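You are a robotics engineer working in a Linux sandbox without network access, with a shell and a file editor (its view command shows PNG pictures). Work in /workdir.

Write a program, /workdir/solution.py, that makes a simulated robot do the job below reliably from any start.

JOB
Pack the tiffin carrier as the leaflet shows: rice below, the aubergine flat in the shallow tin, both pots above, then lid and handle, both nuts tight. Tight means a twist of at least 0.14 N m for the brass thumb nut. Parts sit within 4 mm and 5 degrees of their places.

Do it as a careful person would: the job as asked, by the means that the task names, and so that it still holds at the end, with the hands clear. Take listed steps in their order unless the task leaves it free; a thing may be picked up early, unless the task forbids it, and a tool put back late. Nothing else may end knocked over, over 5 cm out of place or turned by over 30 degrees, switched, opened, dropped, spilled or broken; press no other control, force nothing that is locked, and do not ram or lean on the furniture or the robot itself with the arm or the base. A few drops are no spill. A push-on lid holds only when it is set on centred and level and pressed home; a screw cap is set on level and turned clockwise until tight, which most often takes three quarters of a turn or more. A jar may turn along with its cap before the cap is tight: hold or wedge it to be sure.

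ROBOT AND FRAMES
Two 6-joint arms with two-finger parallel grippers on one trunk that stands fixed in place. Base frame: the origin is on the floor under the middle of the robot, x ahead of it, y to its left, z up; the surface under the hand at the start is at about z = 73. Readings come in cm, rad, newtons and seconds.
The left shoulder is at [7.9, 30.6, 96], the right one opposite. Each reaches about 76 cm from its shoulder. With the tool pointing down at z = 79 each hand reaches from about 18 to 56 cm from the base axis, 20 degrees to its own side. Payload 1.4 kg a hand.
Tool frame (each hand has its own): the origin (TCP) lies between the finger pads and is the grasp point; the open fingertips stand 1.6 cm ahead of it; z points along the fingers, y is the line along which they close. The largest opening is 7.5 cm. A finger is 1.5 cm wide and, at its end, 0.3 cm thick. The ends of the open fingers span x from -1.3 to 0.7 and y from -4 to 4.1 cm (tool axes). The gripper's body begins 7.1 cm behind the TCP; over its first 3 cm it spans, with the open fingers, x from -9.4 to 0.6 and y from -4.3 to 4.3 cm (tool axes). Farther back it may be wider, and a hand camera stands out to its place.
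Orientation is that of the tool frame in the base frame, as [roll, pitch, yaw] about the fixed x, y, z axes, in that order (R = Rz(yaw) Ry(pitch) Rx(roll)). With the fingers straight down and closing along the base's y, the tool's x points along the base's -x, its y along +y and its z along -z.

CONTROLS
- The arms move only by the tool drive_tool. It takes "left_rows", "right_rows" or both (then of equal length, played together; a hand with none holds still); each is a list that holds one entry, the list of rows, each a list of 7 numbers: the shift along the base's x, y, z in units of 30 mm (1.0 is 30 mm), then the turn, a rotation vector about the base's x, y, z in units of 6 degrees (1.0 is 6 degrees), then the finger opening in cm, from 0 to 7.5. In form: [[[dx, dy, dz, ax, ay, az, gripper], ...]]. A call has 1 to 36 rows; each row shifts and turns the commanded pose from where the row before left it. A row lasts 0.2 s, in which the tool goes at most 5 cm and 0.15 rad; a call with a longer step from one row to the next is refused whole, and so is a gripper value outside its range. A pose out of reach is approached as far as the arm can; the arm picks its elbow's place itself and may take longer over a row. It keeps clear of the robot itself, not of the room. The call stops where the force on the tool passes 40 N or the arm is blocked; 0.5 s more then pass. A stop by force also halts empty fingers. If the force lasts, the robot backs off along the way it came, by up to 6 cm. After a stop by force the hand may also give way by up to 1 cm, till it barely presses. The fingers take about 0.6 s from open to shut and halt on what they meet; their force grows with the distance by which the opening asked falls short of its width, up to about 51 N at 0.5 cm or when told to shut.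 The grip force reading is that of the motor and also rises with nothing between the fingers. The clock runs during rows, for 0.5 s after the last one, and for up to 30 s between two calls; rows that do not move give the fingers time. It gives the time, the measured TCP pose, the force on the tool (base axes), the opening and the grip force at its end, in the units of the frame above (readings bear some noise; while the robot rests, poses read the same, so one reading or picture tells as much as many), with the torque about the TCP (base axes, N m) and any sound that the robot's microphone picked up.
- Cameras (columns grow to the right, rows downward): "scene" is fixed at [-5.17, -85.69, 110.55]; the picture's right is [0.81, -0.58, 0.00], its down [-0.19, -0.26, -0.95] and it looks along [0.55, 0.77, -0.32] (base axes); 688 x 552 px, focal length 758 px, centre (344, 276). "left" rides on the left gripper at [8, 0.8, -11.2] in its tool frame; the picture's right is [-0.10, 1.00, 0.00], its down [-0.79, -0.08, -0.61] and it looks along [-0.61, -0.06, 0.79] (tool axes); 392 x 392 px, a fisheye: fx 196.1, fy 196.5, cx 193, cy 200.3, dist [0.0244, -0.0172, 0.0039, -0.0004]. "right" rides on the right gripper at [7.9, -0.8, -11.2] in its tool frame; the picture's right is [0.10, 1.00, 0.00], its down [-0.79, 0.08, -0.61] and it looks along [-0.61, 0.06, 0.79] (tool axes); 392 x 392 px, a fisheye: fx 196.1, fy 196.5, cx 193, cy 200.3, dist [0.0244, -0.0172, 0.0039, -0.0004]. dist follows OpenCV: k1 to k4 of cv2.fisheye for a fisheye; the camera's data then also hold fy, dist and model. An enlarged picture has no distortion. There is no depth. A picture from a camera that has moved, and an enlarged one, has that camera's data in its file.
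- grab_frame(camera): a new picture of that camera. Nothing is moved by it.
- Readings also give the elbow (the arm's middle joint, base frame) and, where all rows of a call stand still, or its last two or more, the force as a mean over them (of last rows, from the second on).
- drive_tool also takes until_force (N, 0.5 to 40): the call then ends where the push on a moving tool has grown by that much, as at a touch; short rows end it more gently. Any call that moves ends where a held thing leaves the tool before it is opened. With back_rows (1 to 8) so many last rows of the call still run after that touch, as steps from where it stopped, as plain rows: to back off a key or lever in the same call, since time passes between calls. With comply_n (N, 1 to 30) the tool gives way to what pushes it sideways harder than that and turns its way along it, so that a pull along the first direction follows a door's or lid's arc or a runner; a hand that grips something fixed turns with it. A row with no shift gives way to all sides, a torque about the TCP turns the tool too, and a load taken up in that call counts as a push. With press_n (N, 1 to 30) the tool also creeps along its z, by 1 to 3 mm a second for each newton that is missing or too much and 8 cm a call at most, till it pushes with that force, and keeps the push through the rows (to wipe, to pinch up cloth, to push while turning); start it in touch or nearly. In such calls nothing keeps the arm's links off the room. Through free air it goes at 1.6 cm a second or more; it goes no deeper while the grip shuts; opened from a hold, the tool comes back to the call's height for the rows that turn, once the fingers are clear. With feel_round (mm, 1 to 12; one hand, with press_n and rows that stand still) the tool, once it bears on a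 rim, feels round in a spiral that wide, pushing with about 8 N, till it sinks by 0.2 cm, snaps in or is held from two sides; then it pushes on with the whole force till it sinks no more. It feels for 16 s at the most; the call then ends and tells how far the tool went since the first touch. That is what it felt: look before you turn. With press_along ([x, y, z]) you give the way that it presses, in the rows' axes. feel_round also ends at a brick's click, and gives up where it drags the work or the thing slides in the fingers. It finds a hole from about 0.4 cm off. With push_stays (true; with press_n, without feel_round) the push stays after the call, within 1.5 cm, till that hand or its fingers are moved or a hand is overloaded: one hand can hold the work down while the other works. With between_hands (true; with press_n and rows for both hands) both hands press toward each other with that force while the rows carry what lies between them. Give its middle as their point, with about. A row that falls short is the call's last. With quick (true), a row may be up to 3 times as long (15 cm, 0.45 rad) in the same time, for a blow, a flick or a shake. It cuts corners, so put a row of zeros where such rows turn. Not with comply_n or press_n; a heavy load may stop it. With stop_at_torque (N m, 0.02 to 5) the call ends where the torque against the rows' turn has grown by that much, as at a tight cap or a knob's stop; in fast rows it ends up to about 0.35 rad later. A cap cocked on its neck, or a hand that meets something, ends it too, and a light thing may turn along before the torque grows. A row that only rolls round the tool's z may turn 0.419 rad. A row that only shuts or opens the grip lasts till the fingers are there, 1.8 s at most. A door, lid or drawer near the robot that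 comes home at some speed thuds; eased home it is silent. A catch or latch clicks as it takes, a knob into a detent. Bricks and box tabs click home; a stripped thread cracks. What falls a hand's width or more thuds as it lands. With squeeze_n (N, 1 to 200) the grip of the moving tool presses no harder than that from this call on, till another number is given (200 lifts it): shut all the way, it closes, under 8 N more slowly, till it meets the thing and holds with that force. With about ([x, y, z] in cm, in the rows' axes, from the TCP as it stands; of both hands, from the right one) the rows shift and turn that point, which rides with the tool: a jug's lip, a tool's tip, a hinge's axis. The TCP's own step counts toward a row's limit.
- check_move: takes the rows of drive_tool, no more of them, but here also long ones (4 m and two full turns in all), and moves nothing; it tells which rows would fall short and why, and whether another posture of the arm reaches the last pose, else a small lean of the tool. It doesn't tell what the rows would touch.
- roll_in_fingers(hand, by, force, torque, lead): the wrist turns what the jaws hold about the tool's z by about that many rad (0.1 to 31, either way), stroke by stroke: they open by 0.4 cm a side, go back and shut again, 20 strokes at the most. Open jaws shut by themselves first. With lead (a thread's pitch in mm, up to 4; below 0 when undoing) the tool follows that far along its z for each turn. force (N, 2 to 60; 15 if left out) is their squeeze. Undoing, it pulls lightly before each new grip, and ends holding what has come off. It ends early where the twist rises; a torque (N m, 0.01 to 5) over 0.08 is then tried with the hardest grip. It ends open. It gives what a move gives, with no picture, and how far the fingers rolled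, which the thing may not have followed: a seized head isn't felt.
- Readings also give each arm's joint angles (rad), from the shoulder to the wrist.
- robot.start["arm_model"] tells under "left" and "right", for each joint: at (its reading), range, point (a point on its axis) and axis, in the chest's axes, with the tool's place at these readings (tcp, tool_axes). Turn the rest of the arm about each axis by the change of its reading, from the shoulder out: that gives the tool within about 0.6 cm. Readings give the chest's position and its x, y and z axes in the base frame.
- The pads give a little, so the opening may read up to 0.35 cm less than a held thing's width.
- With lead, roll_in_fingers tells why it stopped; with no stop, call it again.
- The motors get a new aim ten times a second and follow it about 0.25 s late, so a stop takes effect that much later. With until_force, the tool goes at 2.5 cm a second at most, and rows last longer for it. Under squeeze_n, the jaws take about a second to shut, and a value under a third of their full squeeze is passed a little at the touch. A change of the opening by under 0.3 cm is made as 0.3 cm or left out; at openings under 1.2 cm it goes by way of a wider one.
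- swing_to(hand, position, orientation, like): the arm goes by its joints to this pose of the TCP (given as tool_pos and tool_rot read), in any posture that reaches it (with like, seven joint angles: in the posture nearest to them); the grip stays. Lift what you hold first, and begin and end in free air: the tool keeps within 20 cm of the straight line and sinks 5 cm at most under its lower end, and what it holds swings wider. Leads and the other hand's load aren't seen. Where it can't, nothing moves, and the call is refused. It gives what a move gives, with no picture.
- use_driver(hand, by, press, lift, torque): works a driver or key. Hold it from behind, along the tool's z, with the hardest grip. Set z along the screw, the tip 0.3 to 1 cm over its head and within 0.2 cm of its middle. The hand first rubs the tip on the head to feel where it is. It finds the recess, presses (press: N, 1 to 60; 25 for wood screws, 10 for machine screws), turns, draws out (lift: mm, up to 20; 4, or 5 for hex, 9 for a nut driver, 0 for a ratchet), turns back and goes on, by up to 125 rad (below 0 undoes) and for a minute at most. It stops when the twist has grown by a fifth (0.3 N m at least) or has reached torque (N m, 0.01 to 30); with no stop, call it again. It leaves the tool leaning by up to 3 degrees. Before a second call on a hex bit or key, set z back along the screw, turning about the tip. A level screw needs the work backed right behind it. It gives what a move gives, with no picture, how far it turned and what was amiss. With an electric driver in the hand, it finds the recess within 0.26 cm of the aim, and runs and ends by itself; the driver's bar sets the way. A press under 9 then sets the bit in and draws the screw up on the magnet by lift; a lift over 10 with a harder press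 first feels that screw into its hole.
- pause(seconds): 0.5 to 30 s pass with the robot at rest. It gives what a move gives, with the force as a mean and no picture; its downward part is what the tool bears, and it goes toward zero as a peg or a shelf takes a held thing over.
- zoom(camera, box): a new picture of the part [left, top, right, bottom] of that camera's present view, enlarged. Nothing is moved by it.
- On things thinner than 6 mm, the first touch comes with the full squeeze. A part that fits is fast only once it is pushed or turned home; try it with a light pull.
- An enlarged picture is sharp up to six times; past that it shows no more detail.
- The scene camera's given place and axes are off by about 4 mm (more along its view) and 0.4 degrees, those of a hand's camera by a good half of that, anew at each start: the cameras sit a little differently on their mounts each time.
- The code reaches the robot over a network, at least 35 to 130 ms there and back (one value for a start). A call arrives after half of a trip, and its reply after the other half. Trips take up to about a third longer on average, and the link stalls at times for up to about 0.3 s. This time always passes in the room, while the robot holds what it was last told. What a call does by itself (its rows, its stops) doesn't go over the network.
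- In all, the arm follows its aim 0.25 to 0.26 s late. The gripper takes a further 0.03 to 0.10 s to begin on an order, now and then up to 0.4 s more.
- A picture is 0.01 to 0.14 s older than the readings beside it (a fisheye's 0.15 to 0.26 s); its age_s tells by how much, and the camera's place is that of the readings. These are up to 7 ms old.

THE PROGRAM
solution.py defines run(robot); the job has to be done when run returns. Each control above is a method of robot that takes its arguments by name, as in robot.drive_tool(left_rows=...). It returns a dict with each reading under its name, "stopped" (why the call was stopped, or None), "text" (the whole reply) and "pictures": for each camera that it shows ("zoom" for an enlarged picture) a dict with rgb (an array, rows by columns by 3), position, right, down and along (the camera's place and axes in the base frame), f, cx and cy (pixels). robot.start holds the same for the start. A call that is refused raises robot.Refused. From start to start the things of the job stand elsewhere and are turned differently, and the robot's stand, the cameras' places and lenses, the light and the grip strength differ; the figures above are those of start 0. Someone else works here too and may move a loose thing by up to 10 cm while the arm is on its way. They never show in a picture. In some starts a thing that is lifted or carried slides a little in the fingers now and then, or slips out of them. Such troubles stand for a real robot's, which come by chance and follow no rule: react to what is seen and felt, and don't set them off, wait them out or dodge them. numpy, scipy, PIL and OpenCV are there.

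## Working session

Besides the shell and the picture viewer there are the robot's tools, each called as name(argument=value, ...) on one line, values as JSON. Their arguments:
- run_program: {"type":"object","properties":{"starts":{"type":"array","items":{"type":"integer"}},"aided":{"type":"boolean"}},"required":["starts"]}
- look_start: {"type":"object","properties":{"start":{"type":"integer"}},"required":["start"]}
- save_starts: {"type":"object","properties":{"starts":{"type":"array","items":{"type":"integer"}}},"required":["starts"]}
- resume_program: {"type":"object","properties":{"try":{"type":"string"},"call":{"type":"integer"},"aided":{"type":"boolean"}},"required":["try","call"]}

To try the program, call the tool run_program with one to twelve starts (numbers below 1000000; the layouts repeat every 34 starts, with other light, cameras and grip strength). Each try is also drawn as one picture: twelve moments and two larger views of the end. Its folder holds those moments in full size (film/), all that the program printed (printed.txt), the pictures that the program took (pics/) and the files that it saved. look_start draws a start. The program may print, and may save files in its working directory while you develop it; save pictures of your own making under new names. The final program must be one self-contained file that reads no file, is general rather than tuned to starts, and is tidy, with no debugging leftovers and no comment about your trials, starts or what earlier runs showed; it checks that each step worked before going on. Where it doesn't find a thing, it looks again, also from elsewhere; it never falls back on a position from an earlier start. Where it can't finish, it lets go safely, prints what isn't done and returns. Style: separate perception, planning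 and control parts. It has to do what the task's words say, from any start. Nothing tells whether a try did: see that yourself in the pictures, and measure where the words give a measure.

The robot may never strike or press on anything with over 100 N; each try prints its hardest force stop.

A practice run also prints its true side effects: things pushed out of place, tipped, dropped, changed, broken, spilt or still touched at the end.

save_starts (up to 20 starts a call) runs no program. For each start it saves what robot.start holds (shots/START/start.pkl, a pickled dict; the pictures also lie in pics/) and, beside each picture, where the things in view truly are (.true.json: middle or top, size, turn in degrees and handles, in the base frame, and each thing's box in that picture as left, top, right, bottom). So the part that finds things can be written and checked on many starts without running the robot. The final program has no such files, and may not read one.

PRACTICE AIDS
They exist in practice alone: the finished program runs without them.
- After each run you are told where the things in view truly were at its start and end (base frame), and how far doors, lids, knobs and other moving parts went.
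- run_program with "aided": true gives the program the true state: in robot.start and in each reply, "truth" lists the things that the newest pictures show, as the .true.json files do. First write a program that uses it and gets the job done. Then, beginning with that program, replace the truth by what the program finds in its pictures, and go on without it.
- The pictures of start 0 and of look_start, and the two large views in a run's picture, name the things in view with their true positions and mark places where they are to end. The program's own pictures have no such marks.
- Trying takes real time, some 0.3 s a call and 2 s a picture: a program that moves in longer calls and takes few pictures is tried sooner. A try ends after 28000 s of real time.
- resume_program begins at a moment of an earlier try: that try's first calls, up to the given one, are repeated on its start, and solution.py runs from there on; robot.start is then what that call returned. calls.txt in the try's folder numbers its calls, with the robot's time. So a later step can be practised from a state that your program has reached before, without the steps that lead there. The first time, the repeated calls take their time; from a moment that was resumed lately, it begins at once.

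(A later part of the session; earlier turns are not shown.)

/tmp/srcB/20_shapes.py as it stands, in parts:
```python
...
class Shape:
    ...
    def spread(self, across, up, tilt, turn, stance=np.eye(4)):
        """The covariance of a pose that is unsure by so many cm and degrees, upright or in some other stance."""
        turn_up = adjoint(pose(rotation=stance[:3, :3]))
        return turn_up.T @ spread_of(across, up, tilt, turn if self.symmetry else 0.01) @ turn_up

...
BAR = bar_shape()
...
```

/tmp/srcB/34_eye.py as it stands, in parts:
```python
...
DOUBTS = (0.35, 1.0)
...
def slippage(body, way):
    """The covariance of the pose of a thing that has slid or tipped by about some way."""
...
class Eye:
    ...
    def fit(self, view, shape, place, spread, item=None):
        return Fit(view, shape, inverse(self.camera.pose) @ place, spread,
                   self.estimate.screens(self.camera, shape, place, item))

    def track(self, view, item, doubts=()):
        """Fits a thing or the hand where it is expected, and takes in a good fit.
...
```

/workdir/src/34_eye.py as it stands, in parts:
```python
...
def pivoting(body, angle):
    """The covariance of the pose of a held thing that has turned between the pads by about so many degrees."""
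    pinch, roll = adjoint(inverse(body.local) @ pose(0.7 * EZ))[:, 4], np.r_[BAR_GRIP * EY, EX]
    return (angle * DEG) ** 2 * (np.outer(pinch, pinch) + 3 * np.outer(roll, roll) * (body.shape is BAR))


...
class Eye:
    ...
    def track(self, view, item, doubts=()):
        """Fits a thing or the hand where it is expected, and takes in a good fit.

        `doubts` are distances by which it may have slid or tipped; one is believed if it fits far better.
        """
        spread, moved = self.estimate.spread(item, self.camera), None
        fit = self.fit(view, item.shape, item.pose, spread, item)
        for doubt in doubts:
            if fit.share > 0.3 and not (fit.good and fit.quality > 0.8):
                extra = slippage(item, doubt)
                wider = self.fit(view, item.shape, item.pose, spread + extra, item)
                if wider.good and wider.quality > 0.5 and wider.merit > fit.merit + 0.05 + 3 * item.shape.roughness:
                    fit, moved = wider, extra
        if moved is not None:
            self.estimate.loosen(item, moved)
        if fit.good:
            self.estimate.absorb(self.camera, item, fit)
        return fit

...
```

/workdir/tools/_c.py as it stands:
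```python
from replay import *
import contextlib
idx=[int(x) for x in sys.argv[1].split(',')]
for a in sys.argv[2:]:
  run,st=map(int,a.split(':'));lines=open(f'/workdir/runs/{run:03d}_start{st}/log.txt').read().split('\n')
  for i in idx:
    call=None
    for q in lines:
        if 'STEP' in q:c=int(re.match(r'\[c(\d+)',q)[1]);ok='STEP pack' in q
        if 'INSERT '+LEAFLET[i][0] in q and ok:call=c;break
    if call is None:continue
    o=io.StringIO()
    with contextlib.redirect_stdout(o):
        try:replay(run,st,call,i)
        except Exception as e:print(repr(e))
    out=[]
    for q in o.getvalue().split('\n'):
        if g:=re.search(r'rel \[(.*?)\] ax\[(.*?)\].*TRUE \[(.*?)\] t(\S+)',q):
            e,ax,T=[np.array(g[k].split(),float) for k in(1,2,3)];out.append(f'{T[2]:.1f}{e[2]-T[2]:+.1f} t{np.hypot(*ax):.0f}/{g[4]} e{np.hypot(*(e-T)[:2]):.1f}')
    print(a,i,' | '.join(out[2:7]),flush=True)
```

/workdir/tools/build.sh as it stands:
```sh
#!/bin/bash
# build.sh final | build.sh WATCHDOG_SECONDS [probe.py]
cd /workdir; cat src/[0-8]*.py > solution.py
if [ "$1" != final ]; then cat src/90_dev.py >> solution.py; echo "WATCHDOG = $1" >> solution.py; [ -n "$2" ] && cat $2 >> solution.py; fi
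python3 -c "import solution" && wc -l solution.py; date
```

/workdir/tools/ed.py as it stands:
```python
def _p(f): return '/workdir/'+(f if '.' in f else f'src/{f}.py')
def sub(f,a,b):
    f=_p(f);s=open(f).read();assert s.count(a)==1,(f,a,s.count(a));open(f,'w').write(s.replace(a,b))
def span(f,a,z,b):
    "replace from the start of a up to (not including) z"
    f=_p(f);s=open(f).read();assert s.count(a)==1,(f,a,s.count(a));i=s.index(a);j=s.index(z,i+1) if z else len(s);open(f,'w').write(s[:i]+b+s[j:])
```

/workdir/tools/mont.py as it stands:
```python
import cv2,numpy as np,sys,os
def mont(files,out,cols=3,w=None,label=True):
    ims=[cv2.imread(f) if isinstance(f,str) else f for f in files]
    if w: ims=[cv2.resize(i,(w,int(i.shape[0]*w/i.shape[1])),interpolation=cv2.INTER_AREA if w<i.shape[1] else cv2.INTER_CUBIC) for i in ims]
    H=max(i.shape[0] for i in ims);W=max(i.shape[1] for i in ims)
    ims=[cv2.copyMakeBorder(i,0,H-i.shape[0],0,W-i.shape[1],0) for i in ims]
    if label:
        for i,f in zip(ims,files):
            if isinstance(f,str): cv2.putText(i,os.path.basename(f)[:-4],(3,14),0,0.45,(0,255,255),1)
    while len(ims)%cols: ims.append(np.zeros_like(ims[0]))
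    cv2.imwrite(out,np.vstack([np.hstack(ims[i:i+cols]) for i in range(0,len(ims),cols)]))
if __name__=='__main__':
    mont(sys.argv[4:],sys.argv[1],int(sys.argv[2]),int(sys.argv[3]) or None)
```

```bash
cd /workdir/tools && grep -n "INSERT handle\|STEP" ../runs/022_start1043/log.txt | grep -B1 "INSERT handle" | cut -c1-120; c=$(grep "INSERT handle\|STEP" ../runs/022_start1043/log.txt | grep -B1 "INSERT handle" | head -1 | sed 's/\[c\([0-9]*\).*/\1/'); echo $c; timeout 100 python3 replay.py 22:1043:$c:9 | cut -c1-260 | head -24
```

```text
558:[c549 p242 t630 w1346 u72] STEP pack ['bar']
575:[c567 p247 t655 w1386 u73] INSERT handle right [36.2  6.5 93.9] hd59 ln22 room0.59
549
22:1043:549:9
[c557 p245] confirm bar [22.6 4.3 76.7] t0 err[-0.2 0.1 0. ] T0
[c560 p247] confirm bar [22.6 4.3 76.7] t0 err[-0.2 0.1 0. ] T0
[c571 p250] obs bar rel [-0.11 0.52 18.65] ax[0.2 0.1] sd[0.02 0.02 0.02] TRUE [-0.09 0.54 18.6 ] t0
[c575 p253] obs bar rel [ 0.06 0.05 18.33] ax[-0.2 0.2] sd[0.02 0.02 0.02] TRUE [ 0.09 0.06 18.3 ] t0
[c582 p256] obs bar rel [-0.05 0.01 17.54] ax[-0.1 0. ] sd[0.02 0.02 0.02] TRUE [-0.09 -0.03 17.5 ] t0
[c590 p259] obs bar rel [ 0.12 1.37 15.57] ax[ -1.8 -19.6] sd[0.09 0.12 0.03] TRUE [ 0.08 0.89 15.45] t1
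[c594 p262] obs bar rel [ 0.41 -0.33 18.44] ax[-3.2 0.9] sd[0.08 0.11 0.04] TRUE [ 0.55 -0.1 18.5 ] t3
[c603 p265] obs bar rel [ 0.31 -0.01 17.62] ax[-0.2 -0.2] sd[0.03 0.03 0.02] TRUE [ 0.19 -0.08 17.5 ] t0
[c612 p268] obs bar rel [ 0.03 -0.08 17.64] ax[-1. -0.1] sd[0.02 0.02 0.02] TRUE [-0. -0.11 17.6 ] t1
[c622 p271] obs bar rel [ 0.84 1.3 17.37] ax[ -0.8 -21.4] sd[0.14 0.14 0.03] TRUE [ 0.43 0.85 17.38] t0
[c626 p274] obs bar rel [ 0.42 -0.06 17.25] ax[-0.4 -0.3] sd[0.02 0.03 0.02] TRUE [ 0.41 -0.08 17.2 ] t0
[c635 p277] obs bar rel [-2.17 0.34 17.49] ax[ 0.2 -0.4] sd[0.02 0.02 0.02] TRUE [-2.21 0.35 17.5 ] t1
[c644 p280] obs bar rel [-1.05 0.18 17.57] ax[-1.4 -0.5] sd[0.02 0.02 0.02] TRUE [-1.1 0.16 17.5 ] t1
[c654 p283] obs bar rel [-0.68 -0.04 17.24] ax[-0.4 0.2] sd[0.02 0.02 0.02] TRUE [-0.69 -0.06 17.2 ] t0
[c658 p286] obs bar rel [-0.7 -0.05 17.25] ax[-0.5 0.2] sd[0.02 0.02 0.02] TRUE [-0.69 -0.06 17.2 ] t0
[c667 p289] obs bar rel [-0.71 0.1 17.61] ax[-1.2 0.3] sd[0.02 0.02 0.02] TRUE [-0.63 0.07 17.6 ] t1
[c676 p292] obs bar rel [ 0.48 -0.06 18.08] ax[-3.7 0.7] sd[0.02 0.02 0.02] TRUE [ 0.46 -0.06 18.01] t3
[c686 p295] obs bar rel [-0.03 -0.01 15.89] ax[0.6 0.5] sd[0.02 0.02 0.02] TRUE [ 0.01 0.03 15.9 ] t1
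[c690 p298] obs bar rel [-0.15 0.02 15.18] ax[0.4 0.5] sd[0.02 0.02 0.02] TRUE [-0.11 0.07 15.2 ] t1
[c695 p301] obs bar rel [-0.3 -0.22 15.11] ax[-0.3 0.5] sd[0.08 0.1 0.05] TRUE [-0.08 0.07 15.2 ] t0
```

```bash
cd /workdir && ls runs/022_start1043/pics | grep -E "^(256|257|258|259|260)_" ; python3 tools/mont.py pics/m.jpg 4 392 $(ls runs/022_start1043/pics/{255,256,258,259}_*.png); sed -n 576,590p runs/022_start1043/log.txt | cut -c1-200
```

```text
256_left.json
256_left.png
257_zoom.json
257_zoom.png
    went right [36.2  6.5 97.1] hd59 ln22 room0.45 off [0.4  0.02]
    p247 bar 85 
    p248 boar 95 bar 69 fram 68 plat 88 
    p249 fram 71 bar 71 
[c571 p250 t659 w1400 u74] obs bar rel [-0.11  0.52 18.65] ax[0.2 0.2] y0.9 sd[0.02 0.02 0.02] TRUE [-0.09  0.54 18.6 ] t0 y1.0 F[36.5, 7.0, 82.8] -120.0 0
    s(0.3) 0.60/0.9 0.09/0.5
    s(0.15) 0.06/0.5
    p250 fram 60s10 bar 76 
    p251 boar 93 bar 70 fram 70 plat 85 
    p252 fram 78 bar 74 
[c575 p253 t662 w1409 u75] obs bar rel [ 0.06  0.05 18.33] ax[-0.2  0.2] y0.4 sd[0.02 0.02 0.02] TRUE [ 0.09  0.06 18.3 ] t0 y0.0 F[36.5, 7.0, 82.8] -120.0 0
    s(0.08) 0.32/0.5 0.15/0.4 0.23/0.5 0.19/0.3 0.05/0.3
    p253 fram 58 bar 74 
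    p254 boar 77 bar 67 fram 68 plat 89 
    p255 fram 72 bar 74 ls: cannot access 'runs/022_start1043/pics/255_*.png': No such file or directory
ls: cannot access 'runs/022_start1043/pics/258_*.png': No such file or directory
ls: cannot access 'runs/022_start1043/pics/259_*.png': No such file or directory
```

View /workdir/pics/m.jpg

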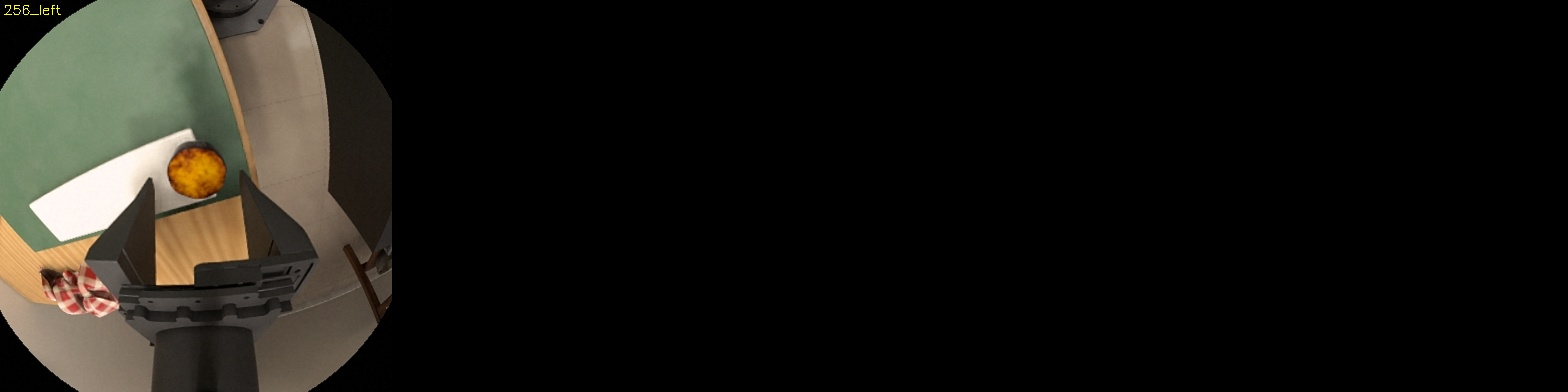

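```bash
cd /workdir && python3 tools/mont.py pics/m.jpg 4 392 $(ls runs/022_start1043/pics/{581,582,589,590}_*.png)
```

```text
ls: cannot access 'runs/022_start1043/pics/589_*.png': No such file or directory
ls: cannot access 'runs/022_start1043/pics/590_*.png': No such file or directory
```

View /workdir/pics/m.jpg

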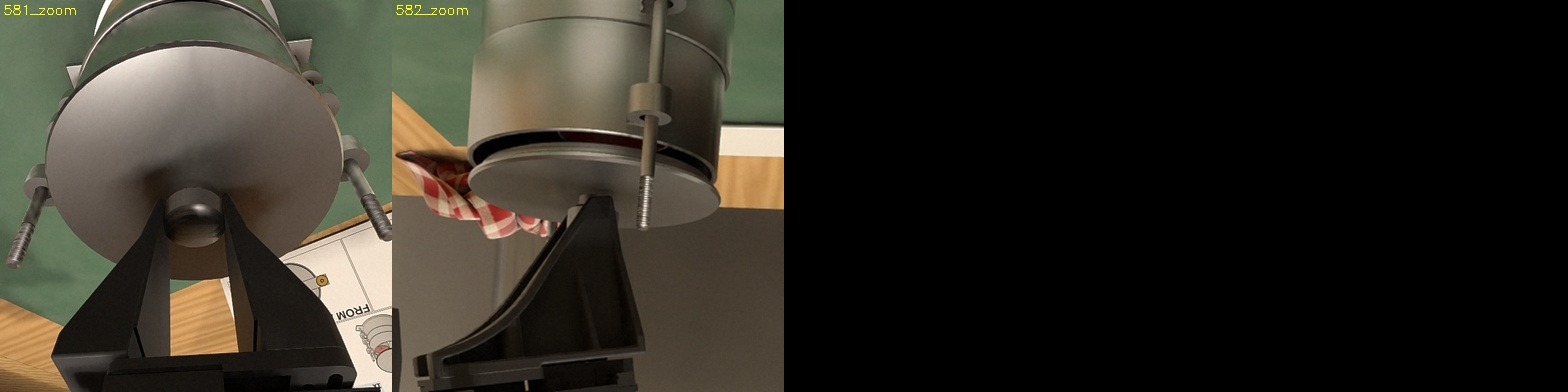

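```bash
cd /workdir && python3 tools/mont.py pics/m.jpg 4 392 runs/022_start1043/dbg/{254,255,257,258}.jpg
```

```text
(no output)
```

View /workdir/pics/m.jpg

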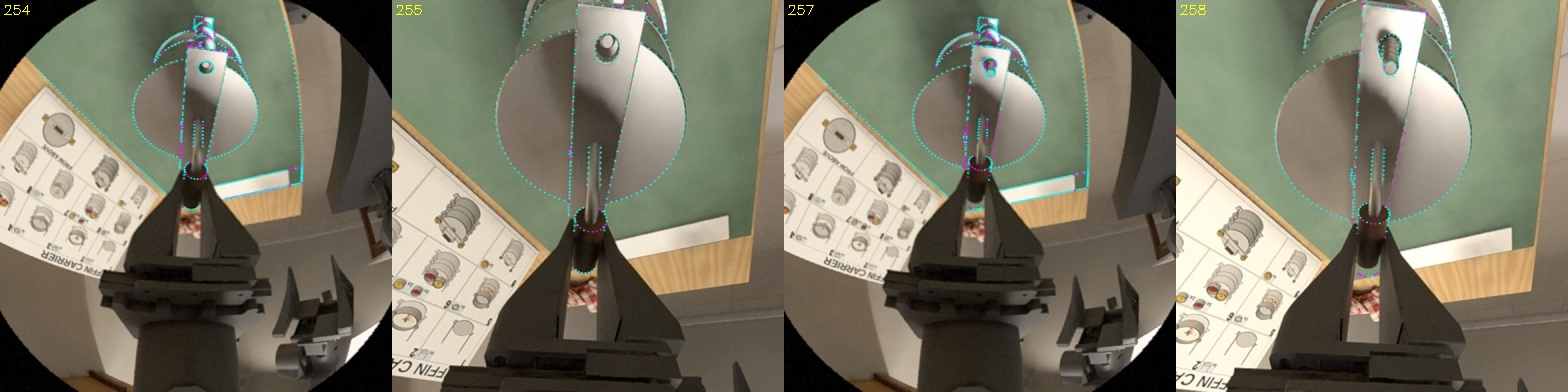

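```bash
cd /workdir && sed -n 591,612p runs/022_start1043/log.txt | cut -c1-200;  python3 tools/mont.py pics/m.jpg 3 500 runs/022_start1043/dbg/{256,259,262}.jpg; cat tools/replay.py
```

```text
[c582 p256 t667 w1423 u76] obs bar rel [-0.05  0.01 17.53] ax[-0.1  0. ] y0.1 sd[0.02 0.02 0.02] TRUE [-0.09 -0.03 17.5 ] t0 y0.0 F[36.5, 7.0, 82.8] -120.0 0
    s(0.05) 0.06/0.2 0.07/0.2 0.10/0.3 0.07/0.4 0.03/0.4
    p256 fram 61 bar 75 
    p257 boar 99 bar 58 fram 69 plat 88 
    p258 fram 74 bar 64 
[c590 p259 t675 w1439 u77] obs bar rel [ 0.09  0.1  15.97] ax[-7.7 -1.5] y0.7 sd[0.03 0.02 0.05] TRUE [ 0.33  0.1  15.32] t1 y0.0 F[36.5, 7.0, 82.8] -120.0 0
    p259 fram 51 bar! 26v92p7 
    p260 boar 95 bar 69 fram 71 plat 75 
    p261 fram 83 bar 63 
[c594 p262 t678 w1448 u77] obs bar rel [ 0.58 -0.06 19.08] ax[-9.6 -0.3] y0.1 sd[0.03 0.02 0.05] TRUE [ 0.83 -0.05 18.54] t3 y0.0 F[36.5, 7.0, 82.8] -120.0 0
    s(0.15) 0.67/9.7 0.22/0.6 0.17/0.3 0.22/0.6 0.24/0.4 0.24/1.0 0.28/0.9
    p262 fram 60 bar! 36v92p8 
    p263 boar 96 bar 49s17 fram 73 plat 87 
    p264 fram! 69s86v37p100 bar 73 
[c603 p265 t687 w1472 u78] obs bar rel [ 0.29 -0.04 17.61] ax[-0.1  0. ] y-0.4 sd[0.03 0.03 0.02] TRUE [ 0.19 -0.09 17.5 ] t0 y-1.0 F[36.5, 7.0, 82.8] -120.0 0
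    s(0.08) 0.30/0.5 0.08/0.4 0.46/1.0 0.09/0.3 0.38/0.9 0.31/0.5 0.20/0.3
    p265 fram 60 bar 81s45 
    p266 boar 89 bar 71 fram 69 plat 88 
    p267 fram 78s16 bar 72 
[c612 p268 t695 w1487 u79] obs bar rel [ 0.03 -0.08 17.64] ax[-1. -0.] y-0.1 sd[0.02 0.02 0.02] TRUE [ 0.   -0.11 17.6 ] t1 y0.0 F[36.5, 7.0, 82.8] -120.0 0
    s(0.05) 0.11/1.0 0.30/0.4 0.66/2.4 0.50/2.1 0.47/2.1 0.38/2.1 0.31/2.0
    p268 fram 63 bar 80 
# replay.py RUN START STATE SHAPE [leaflet index]: reruns one step's perception on recorded pictures
from lib import *
import io
exec(open('/workdir/src/90_dev.py').read().replace("cv2.imwrite(f'dbg/","cv2.imwrite(f'/tmp/dbg/"));os.makedirs('/tmp/dbg',exist_ok=True)
class End(Exception):pass
class Replay:
    class Refused(Exception):pass
    def __init__(s,run,start,call):
        s.start,s.cs=calls(run,start);s.i=call;s.op={};D.pic=sum(1 for c in s.cs[:call] if c[2].get('pictures'))
        for c in s.cs[:call]:s.key(c[1],True)
    def key(s,k,keep=False):
        for side in SIDES:
            if side+'_rows' in k:
                o=k[side+'_rows'][0][-1][6]==0;ch=s.op.get(side,False)!=o
                if keep:s.op[side]=o
                return side,ch
        return None,False
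    def step(s):
        if s.i>=len(s.cs):raise End
        c=s.cs[s.i];s.i+=1;D.n=s.i;side,ch=s.key(c[1],True)
        if side:arm_of(s.pk,side).note(c[2]);s.last=D.last=c[2]
        elif not c[2].get('pictures'):raise End
        return c,ch
    def drive_tool(s,**k):
        side,ch=s.key(k)
        for _ in range(99):
            if s.i>=len(s.cs):raise End
            sd,c2=s.key(s.cs[s.i][1])
            if s.cs[s.i][0]=='grab_frame' and s.cs[s.i][1]['camera']!=side:arm_of(s.pk,s.cs[s.i][1]['camera']).eye.look();continue
            if ch and not sd:raise End
            if not sd or c2 and not ch:break
            s.step()
            if c2:break
        return s.last
    def grab_frame(s,camera,box=None):
        for _ in range(99):
            c,ch=s.step()
            if ch:raise End
            if c[2].get('pictures'):
                _flush();D.pic+=1
                if c[1]['camera']!=camera or bool(box)!=(c[0]=='zoom') or box and abs(np.subtract(box,c[1]['box']).reshape(2,2).mean(0)).max()>25:continue
                D.truth=c[2].get('truth');return {'pictures':{'zoom' if box else camera:picture(c)}}
    zoom=grab_frame
def replay(run,start,call,index,show='obs|UNSEEN|confirm|SETB'):
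    D.robot=r=Replay(run,start,call);D.log=io.StringIO();D.im=None
    r.pk=pk=_unmerge(_U(open(f'/workdir/runs/{int(run):03d}_start{start}/state_{call}.pkl','rb')).load())
    r.last=next((c[2] for c in r.cs[:call][::-1] if c[0]=='drive_tool'),r.start)
    Eye.discover=lambda e:0;Planner.parking=lambda *a:NO_MOVE
    Planner.route=lambda s,h,e:[e];Arm.follow=lambda a,p,sp,rest=2:a.play([STILL]) and None
    try:pk.pack(*LEAFLET[index][1:])
    except (End,Setback):pass
    _flush()
    for q in D.log.getvalue().split('\n'):
        if re.search(show,q):print(re.sub(r' t\d+ w\d+ u\d+| y-?[\d.]+| F\[.*','',re.sub(' +',' ',q)))
    return pk
if __name__=='__main__':
    for a in sys.argv[1:]:print(a);replay(*map(int,a.split(':')),**({'show':os.environ['S']} if 'S' in os.environ else {}))
```

View /workdir/pics/m.jpg

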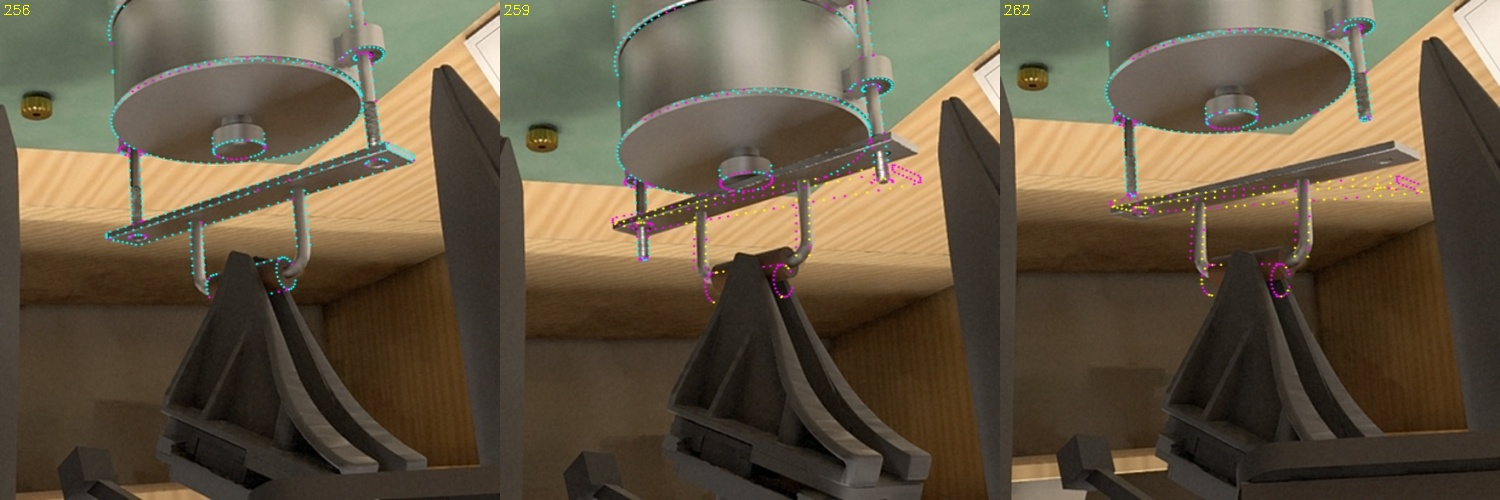

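```bash
cd /workdir/tools && grep -n "DOUBTS\|slippage\|pivoting" ../src/*.py | cut -c1-170
```

```text
../src/34_eye.py:6:DOUBTS = (0.35, 1.0)
../src/34_eye.py:77:def pivoting(body, angle):
../src/34_eye.py:83:def slippage(body, way):
../src/34_eye.py:88:        return shape.spread(slide, slide, angle, angle) + pivoting(body, 1.5 * angle)
../src/34_eye.py:147:                extra = slippage(item, doubt)
../src/34_eye.py:172:        return self.track(view, body, DOUBTS)
../src/52_handling.py:156:                             + pivoting(body, min(tilt_of(body.pose) / DEG / 3, 10)) * (body.shape is NUT))
../src/52_handling.py:175:            seen |= eye.track(view, body, DOUBTS if loose and (body.shape is BAR or not seen) else ()).good
../src/60_job.py:135:        self.estimate.loosen(body, slide + pivoting(body, 12 if body.shape is NUT else 4))
../src/60_job.py:155:            self.estimate.loosen(body, pivoting(body, 4))
```

```bash
cd /workdir/tools && cat > _e.py <<'EOF'
from ed import *
sub('34_eye', '''def pivoting(body, angle):
    """The covariance of the pose of a held thing that has turned between the pads by about so many degrees."""''',
'''def pivoting(body, angle, rolls=True):
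    """The covariance of the pose of a held thing that has turned between the pads by about so many degrees."""''')
sub('34_eye', "np.outer(roll, roll) * (body.shape is BAR))", "np.outer(roll, roll) * (rolls and body.shape is BAR))")
sub('34_eye', """        `doubts` are distances by which it may have slid or tipped; one is believed if it fits far better.""",
"""        `doubts` are covariances of ways in which it may have moved; one is believed if it fits far better.""")
sub('34_eye', """                extra = slippage(item, doubt)
                wider = self.fit(view, item.shape, item.pose, spread + extra, item)""",
"""                wider = self.fit(view, item.shape, item.pose, spread + doubt, item)""")
sub('34_eye', "fit, moved = wider, extra", "fit, moved = wider, doubt")
sub('34_eye', "return self.track(view, body, DOUBTS)", "return self.track(view, body, [slippage(body, way) for way in SLIPS])")
sub('34_eye', "DOUBTS = (0.35, 1.0)", "SLIPS = (0.35, 1.0)  # cm")
sub('52_handling', """            seen |= eye.track(view, body, DOUBTS if loose and (body.shape is BAR or not seen) else ()).good
""", """            doubts = [slippage(body, way) for way in SLIPS if loose and not seen]
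            if seen and body.shape is BAR and body.parent is arm.hand:  # its own hand sees it end on
                doubts = [pivoting(body, 8, rolls=False)]
            seen |= eye.track(view, body, doubts).good
""")
EOF
python3 _e.py; grep -n "track" ../src/90_dev.py | cut -c1-200; (timeout 200 python3 _c.py 9 22:120 22:102 22:106 22:1055 22:114 > /tmp/cB.txt 2>&1 &); timeout 200 python3 replay.py 22:1043:549:9 | cut -c1-200;  timeout 200 python3 _c.py 9 18:62 22:135; sleep 10; cat /tmp/cB.txt
```

```text
59:_wrap(Eye, 'track', post=lambda f, *a: _draw(f, '~' if f.spread[0,0] > .12 and f.spread[2,2] > .12 and len(a) > 3 else ''))
22:1043:549:9
[c557 p245] confirm bar [22.6 4.3 76.7] t0 err[-0.2 0.1 0. ] T0
[c560 p247] confirm bar [22.6 4.3 76.7] t0 err[-0.2 0.1 0. ] T0
[c571 p250] obs bar rel [-0.11 0.52 18.65] ax[0.2 0.1] sd[0.02 0.02 0.02] TRUE [-0.09 0.54 18.6 ] t0
[c575 p253] obs bar rel [ 0.06 0.05 18.33] ax[-0.2 0.2] sd[0.02 0.02 0.02] TRUE [ 0.09 0.06 18.3 ] t0
[c582 p256] obs bar rel [-0.05 0.01 17.54] ax[-0.1 0. ] sd[0.02 0.02 0.02] TRUE [-0.09 -0.03 17.5 ] t0
[c590 p259] obs bar rel [ 0.12 0.1 15.94] ax[-7.5 -1.4] sd[0.03 0.02 0.05] TRUE [ 0.32 0.1 15.32] t1
[c594 p262] obs bar rel [ 0.58 -0.07 19.06] ax[-9.4 -0.2] sd[0.03 0.02 0.05] TRUE [ 0.82 -0.06 18.53] t3
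[c603 p265] obs bar rel [ 0.27 -0.07 17.61] ax[-0. 0.3] sd[0.03 0.03 0.02] TRUE [ 0.18 -0.1 17.5 ] t0
[c612 p268] obs bar rel [ 0.03 -0.08 17.64] ax[-1. 0.] sd[0.02 0.02 0.02] TRUE [ 0. -0.11 17.6 ] t1
[c622 p271] obs bar rel [ 0.42 -0.06 17.24] ax[-0.3 -0.3] sd[0.02 0.02 0.02] TRUE [ 0.41 -0.07 17.2 ] t0
[c626 p274] obs bar rel [ 0.42 -0.04 17.24] ax[-0.4 -0.5] sd[0.02 0.02 0.02] TRUE [ 0.41 -0.07 17.2 ] t0
[c635 p277] obs bar rel [-2.17 0.34 17.49] ax[ 0.2 -0.4] sd[0.02 0.02 0.02] TRUE [-2.21 0.35 17.5 ] t1
[c644 p280] obs bar rel [-1.05 0.19 17.57] ax[-1.5 -0.5] sd[0.02 0.02 0.02] TRUE [-1.09 0.16 17.5 ] t1
[c654 p283] obs bar rel [-0.68 -0.04 17.24] ax[-0.5 0.1] sd[0.02 0.02 0.02] TRUE [-0.69 -0.06 17.2 ] t0
[c658 p286] obs bar rel [-0.7 -0.05 17.25] ax[-0.5 0.1] sd[0.02 0.02 0.02] TRUE [-0.69 -0.06 17.2 ] t0
[c667 p289] obs bar rel [-0.71 0.1 17.61] ax[-1.3 0.3] sd[0.02 0.02 0.02] TRUE [-0.63 0.07 17.6 ] t1
[c676 p292] obs bar rel [ 0.48 -0.06 18.08] ax[-3.7 0.7] sd[0.02 0.02 0.02] TRUE [ 0.47 -0.06 18.01] t3
[c686 p295] obs bar rel [-0.02 -0.01 15.89] ax[0.6 0.4] sd[0.02 0.02 0.02] TRUE [ 0.01 0.03 15.9 ] t1
[c690 p298] obs bar rel [-0.15 0.02 15.18] ax[0.4 0.5] sd[0.02 0.02 0.02] TRUE [-0.11 0.07 15.2 ] t1
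[c695 p301] obs bar rel [ 0.04 0.08 15.31] ax[-0.7 0.2] sd[0.03 0.03 0.02] TRUE [-0.05 0.07 15.2 ] t0
18:62 9 17.5+0.0 t2/2 e0.0 | 17.0+0.0 t3/4 e0.1 | 18.6+0.0 t4/4 e0.1 | 18.4+0.1 t1/2 e0.1 | 17.5+0.1 t1/2 e0.1
22:135 9 17.7-0.0 t0/1 e0.1 | 16.0-0.0 t1/1 e0.1 | 15.2-0.0 t1/1 e0.1 | 15.2-0.0 t0/0 e0.1
22:120 9 17.7-0.0 t1/1 e0.1 | 16.0+0.1 t7/7 e0.1 | 18.6+0.1 t8/8 e0.1 | 18.1+0.1 t1/1 e0.1 | 17.7+0.1 t1/1 e0.2
22:102 9 17.6+0.0 t1/1 e0.1 | 16.0+0.1 t0/1 e0.1 | 15.2+0.0 t1/1 e0.0 | 15.2+0.0 t0/0 e0.2
22:1055 9 17.6-0.0 t1/1 e0.0 | 15.9+0.0 t1/0 e0.0 | 15.2-0.0 t0/0 e0.1 | 15.2+0.0 t0/0 e0.1
22:114 9 17.8+0.1 t1/1 e0.1 | 16.2+0.1 t0/0 e0.1 | 15.2+0.0 t0/0 e0.1 | 15.2+0.0 t0/0 e0.2
```

```bash
cd /workdir/tools && cat > _e.py <<'EOF'
from ed import *
sub('52_handling', "doubts = [pivoting(body, 8, rolls=False)]", "doubts = [BAR.spread(0.15, 0.5, 1, 0.5) + pivoting(body, 6, rolls=False)]")
EOF
python3 _e.py; (timeout 200 python3 _c.py 9 22:120 22:102 22:1055 22:114 > /tmp/cB.txt 2>&1 &); timeout 200 python3 replay.py 22:1043:549:9 | cut -c1-200 | tail -15;  timeout 200 python3 _c.py 9 18:62 22:135; sleep 3; cat /tmp/cB.txt
```

```text
22:1043:549:9
[c557 p245] confirm bar [22.6 4.3 76.7] t0 err[-0.2 0.1 0. ] T0
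[c560 p247] confirm bar [22.6 4.3 76.7] t0 err[-0.2 0.1 0. ] T0
[c571 p250] obs bar rel [-0.11 0.52 18.65] ax[0.2 0.1] sd[0.02 0.02 0.02] TRUE [-0.09 0.54 18.6 ] t0
[c575 p253] obs bar rel [ 0.06 0.05 18.33] ax[-0.2 0.2] sd[0.02 0.02 0.02] TRUE [ 0.09 0.06 18.3 ] t0
[c582 p256] obs bar rel [-0.05 0.01 17.54] ax[-0.1 0. ] sd[0.02 0.02 0.02] TRUE [-0.09 -0.03 17.5 ] t0
[c590 p259] obs bar rel [-0.02 -0.12 15.33] ax[-1.7 0.1] sd[0.06 0.08 0.04] TRUE [ 0.07 0.03 15.3 ] t1
[c594 p262] obs bar rel [ 0.53 -0.09 18.49] ax[-3.3 0.4] sd[0.02 0.02 0.02] TRUE [ 0.55 -0.08 18.5 ] t3
[c594 p262] SETBACK the handle rests on a rod
18:62 9 17.5+0.0 t2/2 e0.0 | 17.0+0.0 t3/4 e0.1 | 18.6+0.0 t4/4 e0.1 | 18.4+0.1 t1/2 e0.1 | 17.5+0.0 t1/2 e0.1
22:135 9 17.7-0.0 t0/1 e0.1 | 16.0-0.0 t1/1 e0.1 | 15.2-0.0 t1/1 e0.1 | 15.2-0.0 t0/0 e0.1
22:120 9 17.7-0.0 t1/1 e0.1 | 16.0+0.1 t7/7 e0.1 | 18.6+0.1 t8/8 e0.1 | 18.1+0.1 t1/1 e0.1 | 17.7+0.1 t1/1 e0.2
22:102 9 17.6+0.0 t1/1 e0.1 | 16.0+0.1 t0/1 e0.1 | 15.2+0.0 t1/1 e0.0 | 15.2+0.0 t0/0 e0.2
22:1055 9 17.6-0.0 t1/1 e0.0 | 15.9+0.0 t1/0 e0.0 | 15.2-0.0 t0/0 e0.1 | 15.2+0.0 t0/0 e0.1
```

```bash
cd /workdir && tools/build.sh final && awk 'length>120{print FNR}' solution.py; cd tools; (GO=1 timeout 100 python3 dry.py 3 | cut -c1-60,300- &) ; GO=1 timeout 100 python3 dry.py 14 | tail -2 | rev | cut -c1-80 | rev; rm -rf /tmp/src_023; cp -r ../src /tmp/src_023; cp ../solution.py /tmp/final_023.py; python3 -c "
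print([(s,s%34) for s in (2007,2009,2014,2019,2020,2021,2023,2024,2028,2029,2030,2036)])"
```

```text
2519 solution.py
3 site (34, -6, 150) ['lid', 'nut'] lid:r11/0.0 > nut:r11/0.
| 837s 410c 279p 
[(2007, 1), (2009, 3), (2014, 8), (2019, 13), (2020, 14), (2021, 15), (2023, 17), (2024, 18), (2028, 22), (2029, 23), (2030, 24), (2036, 30)]
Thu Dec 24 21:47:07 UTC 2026bash: rev: command not found
bash: rev: command not found
```

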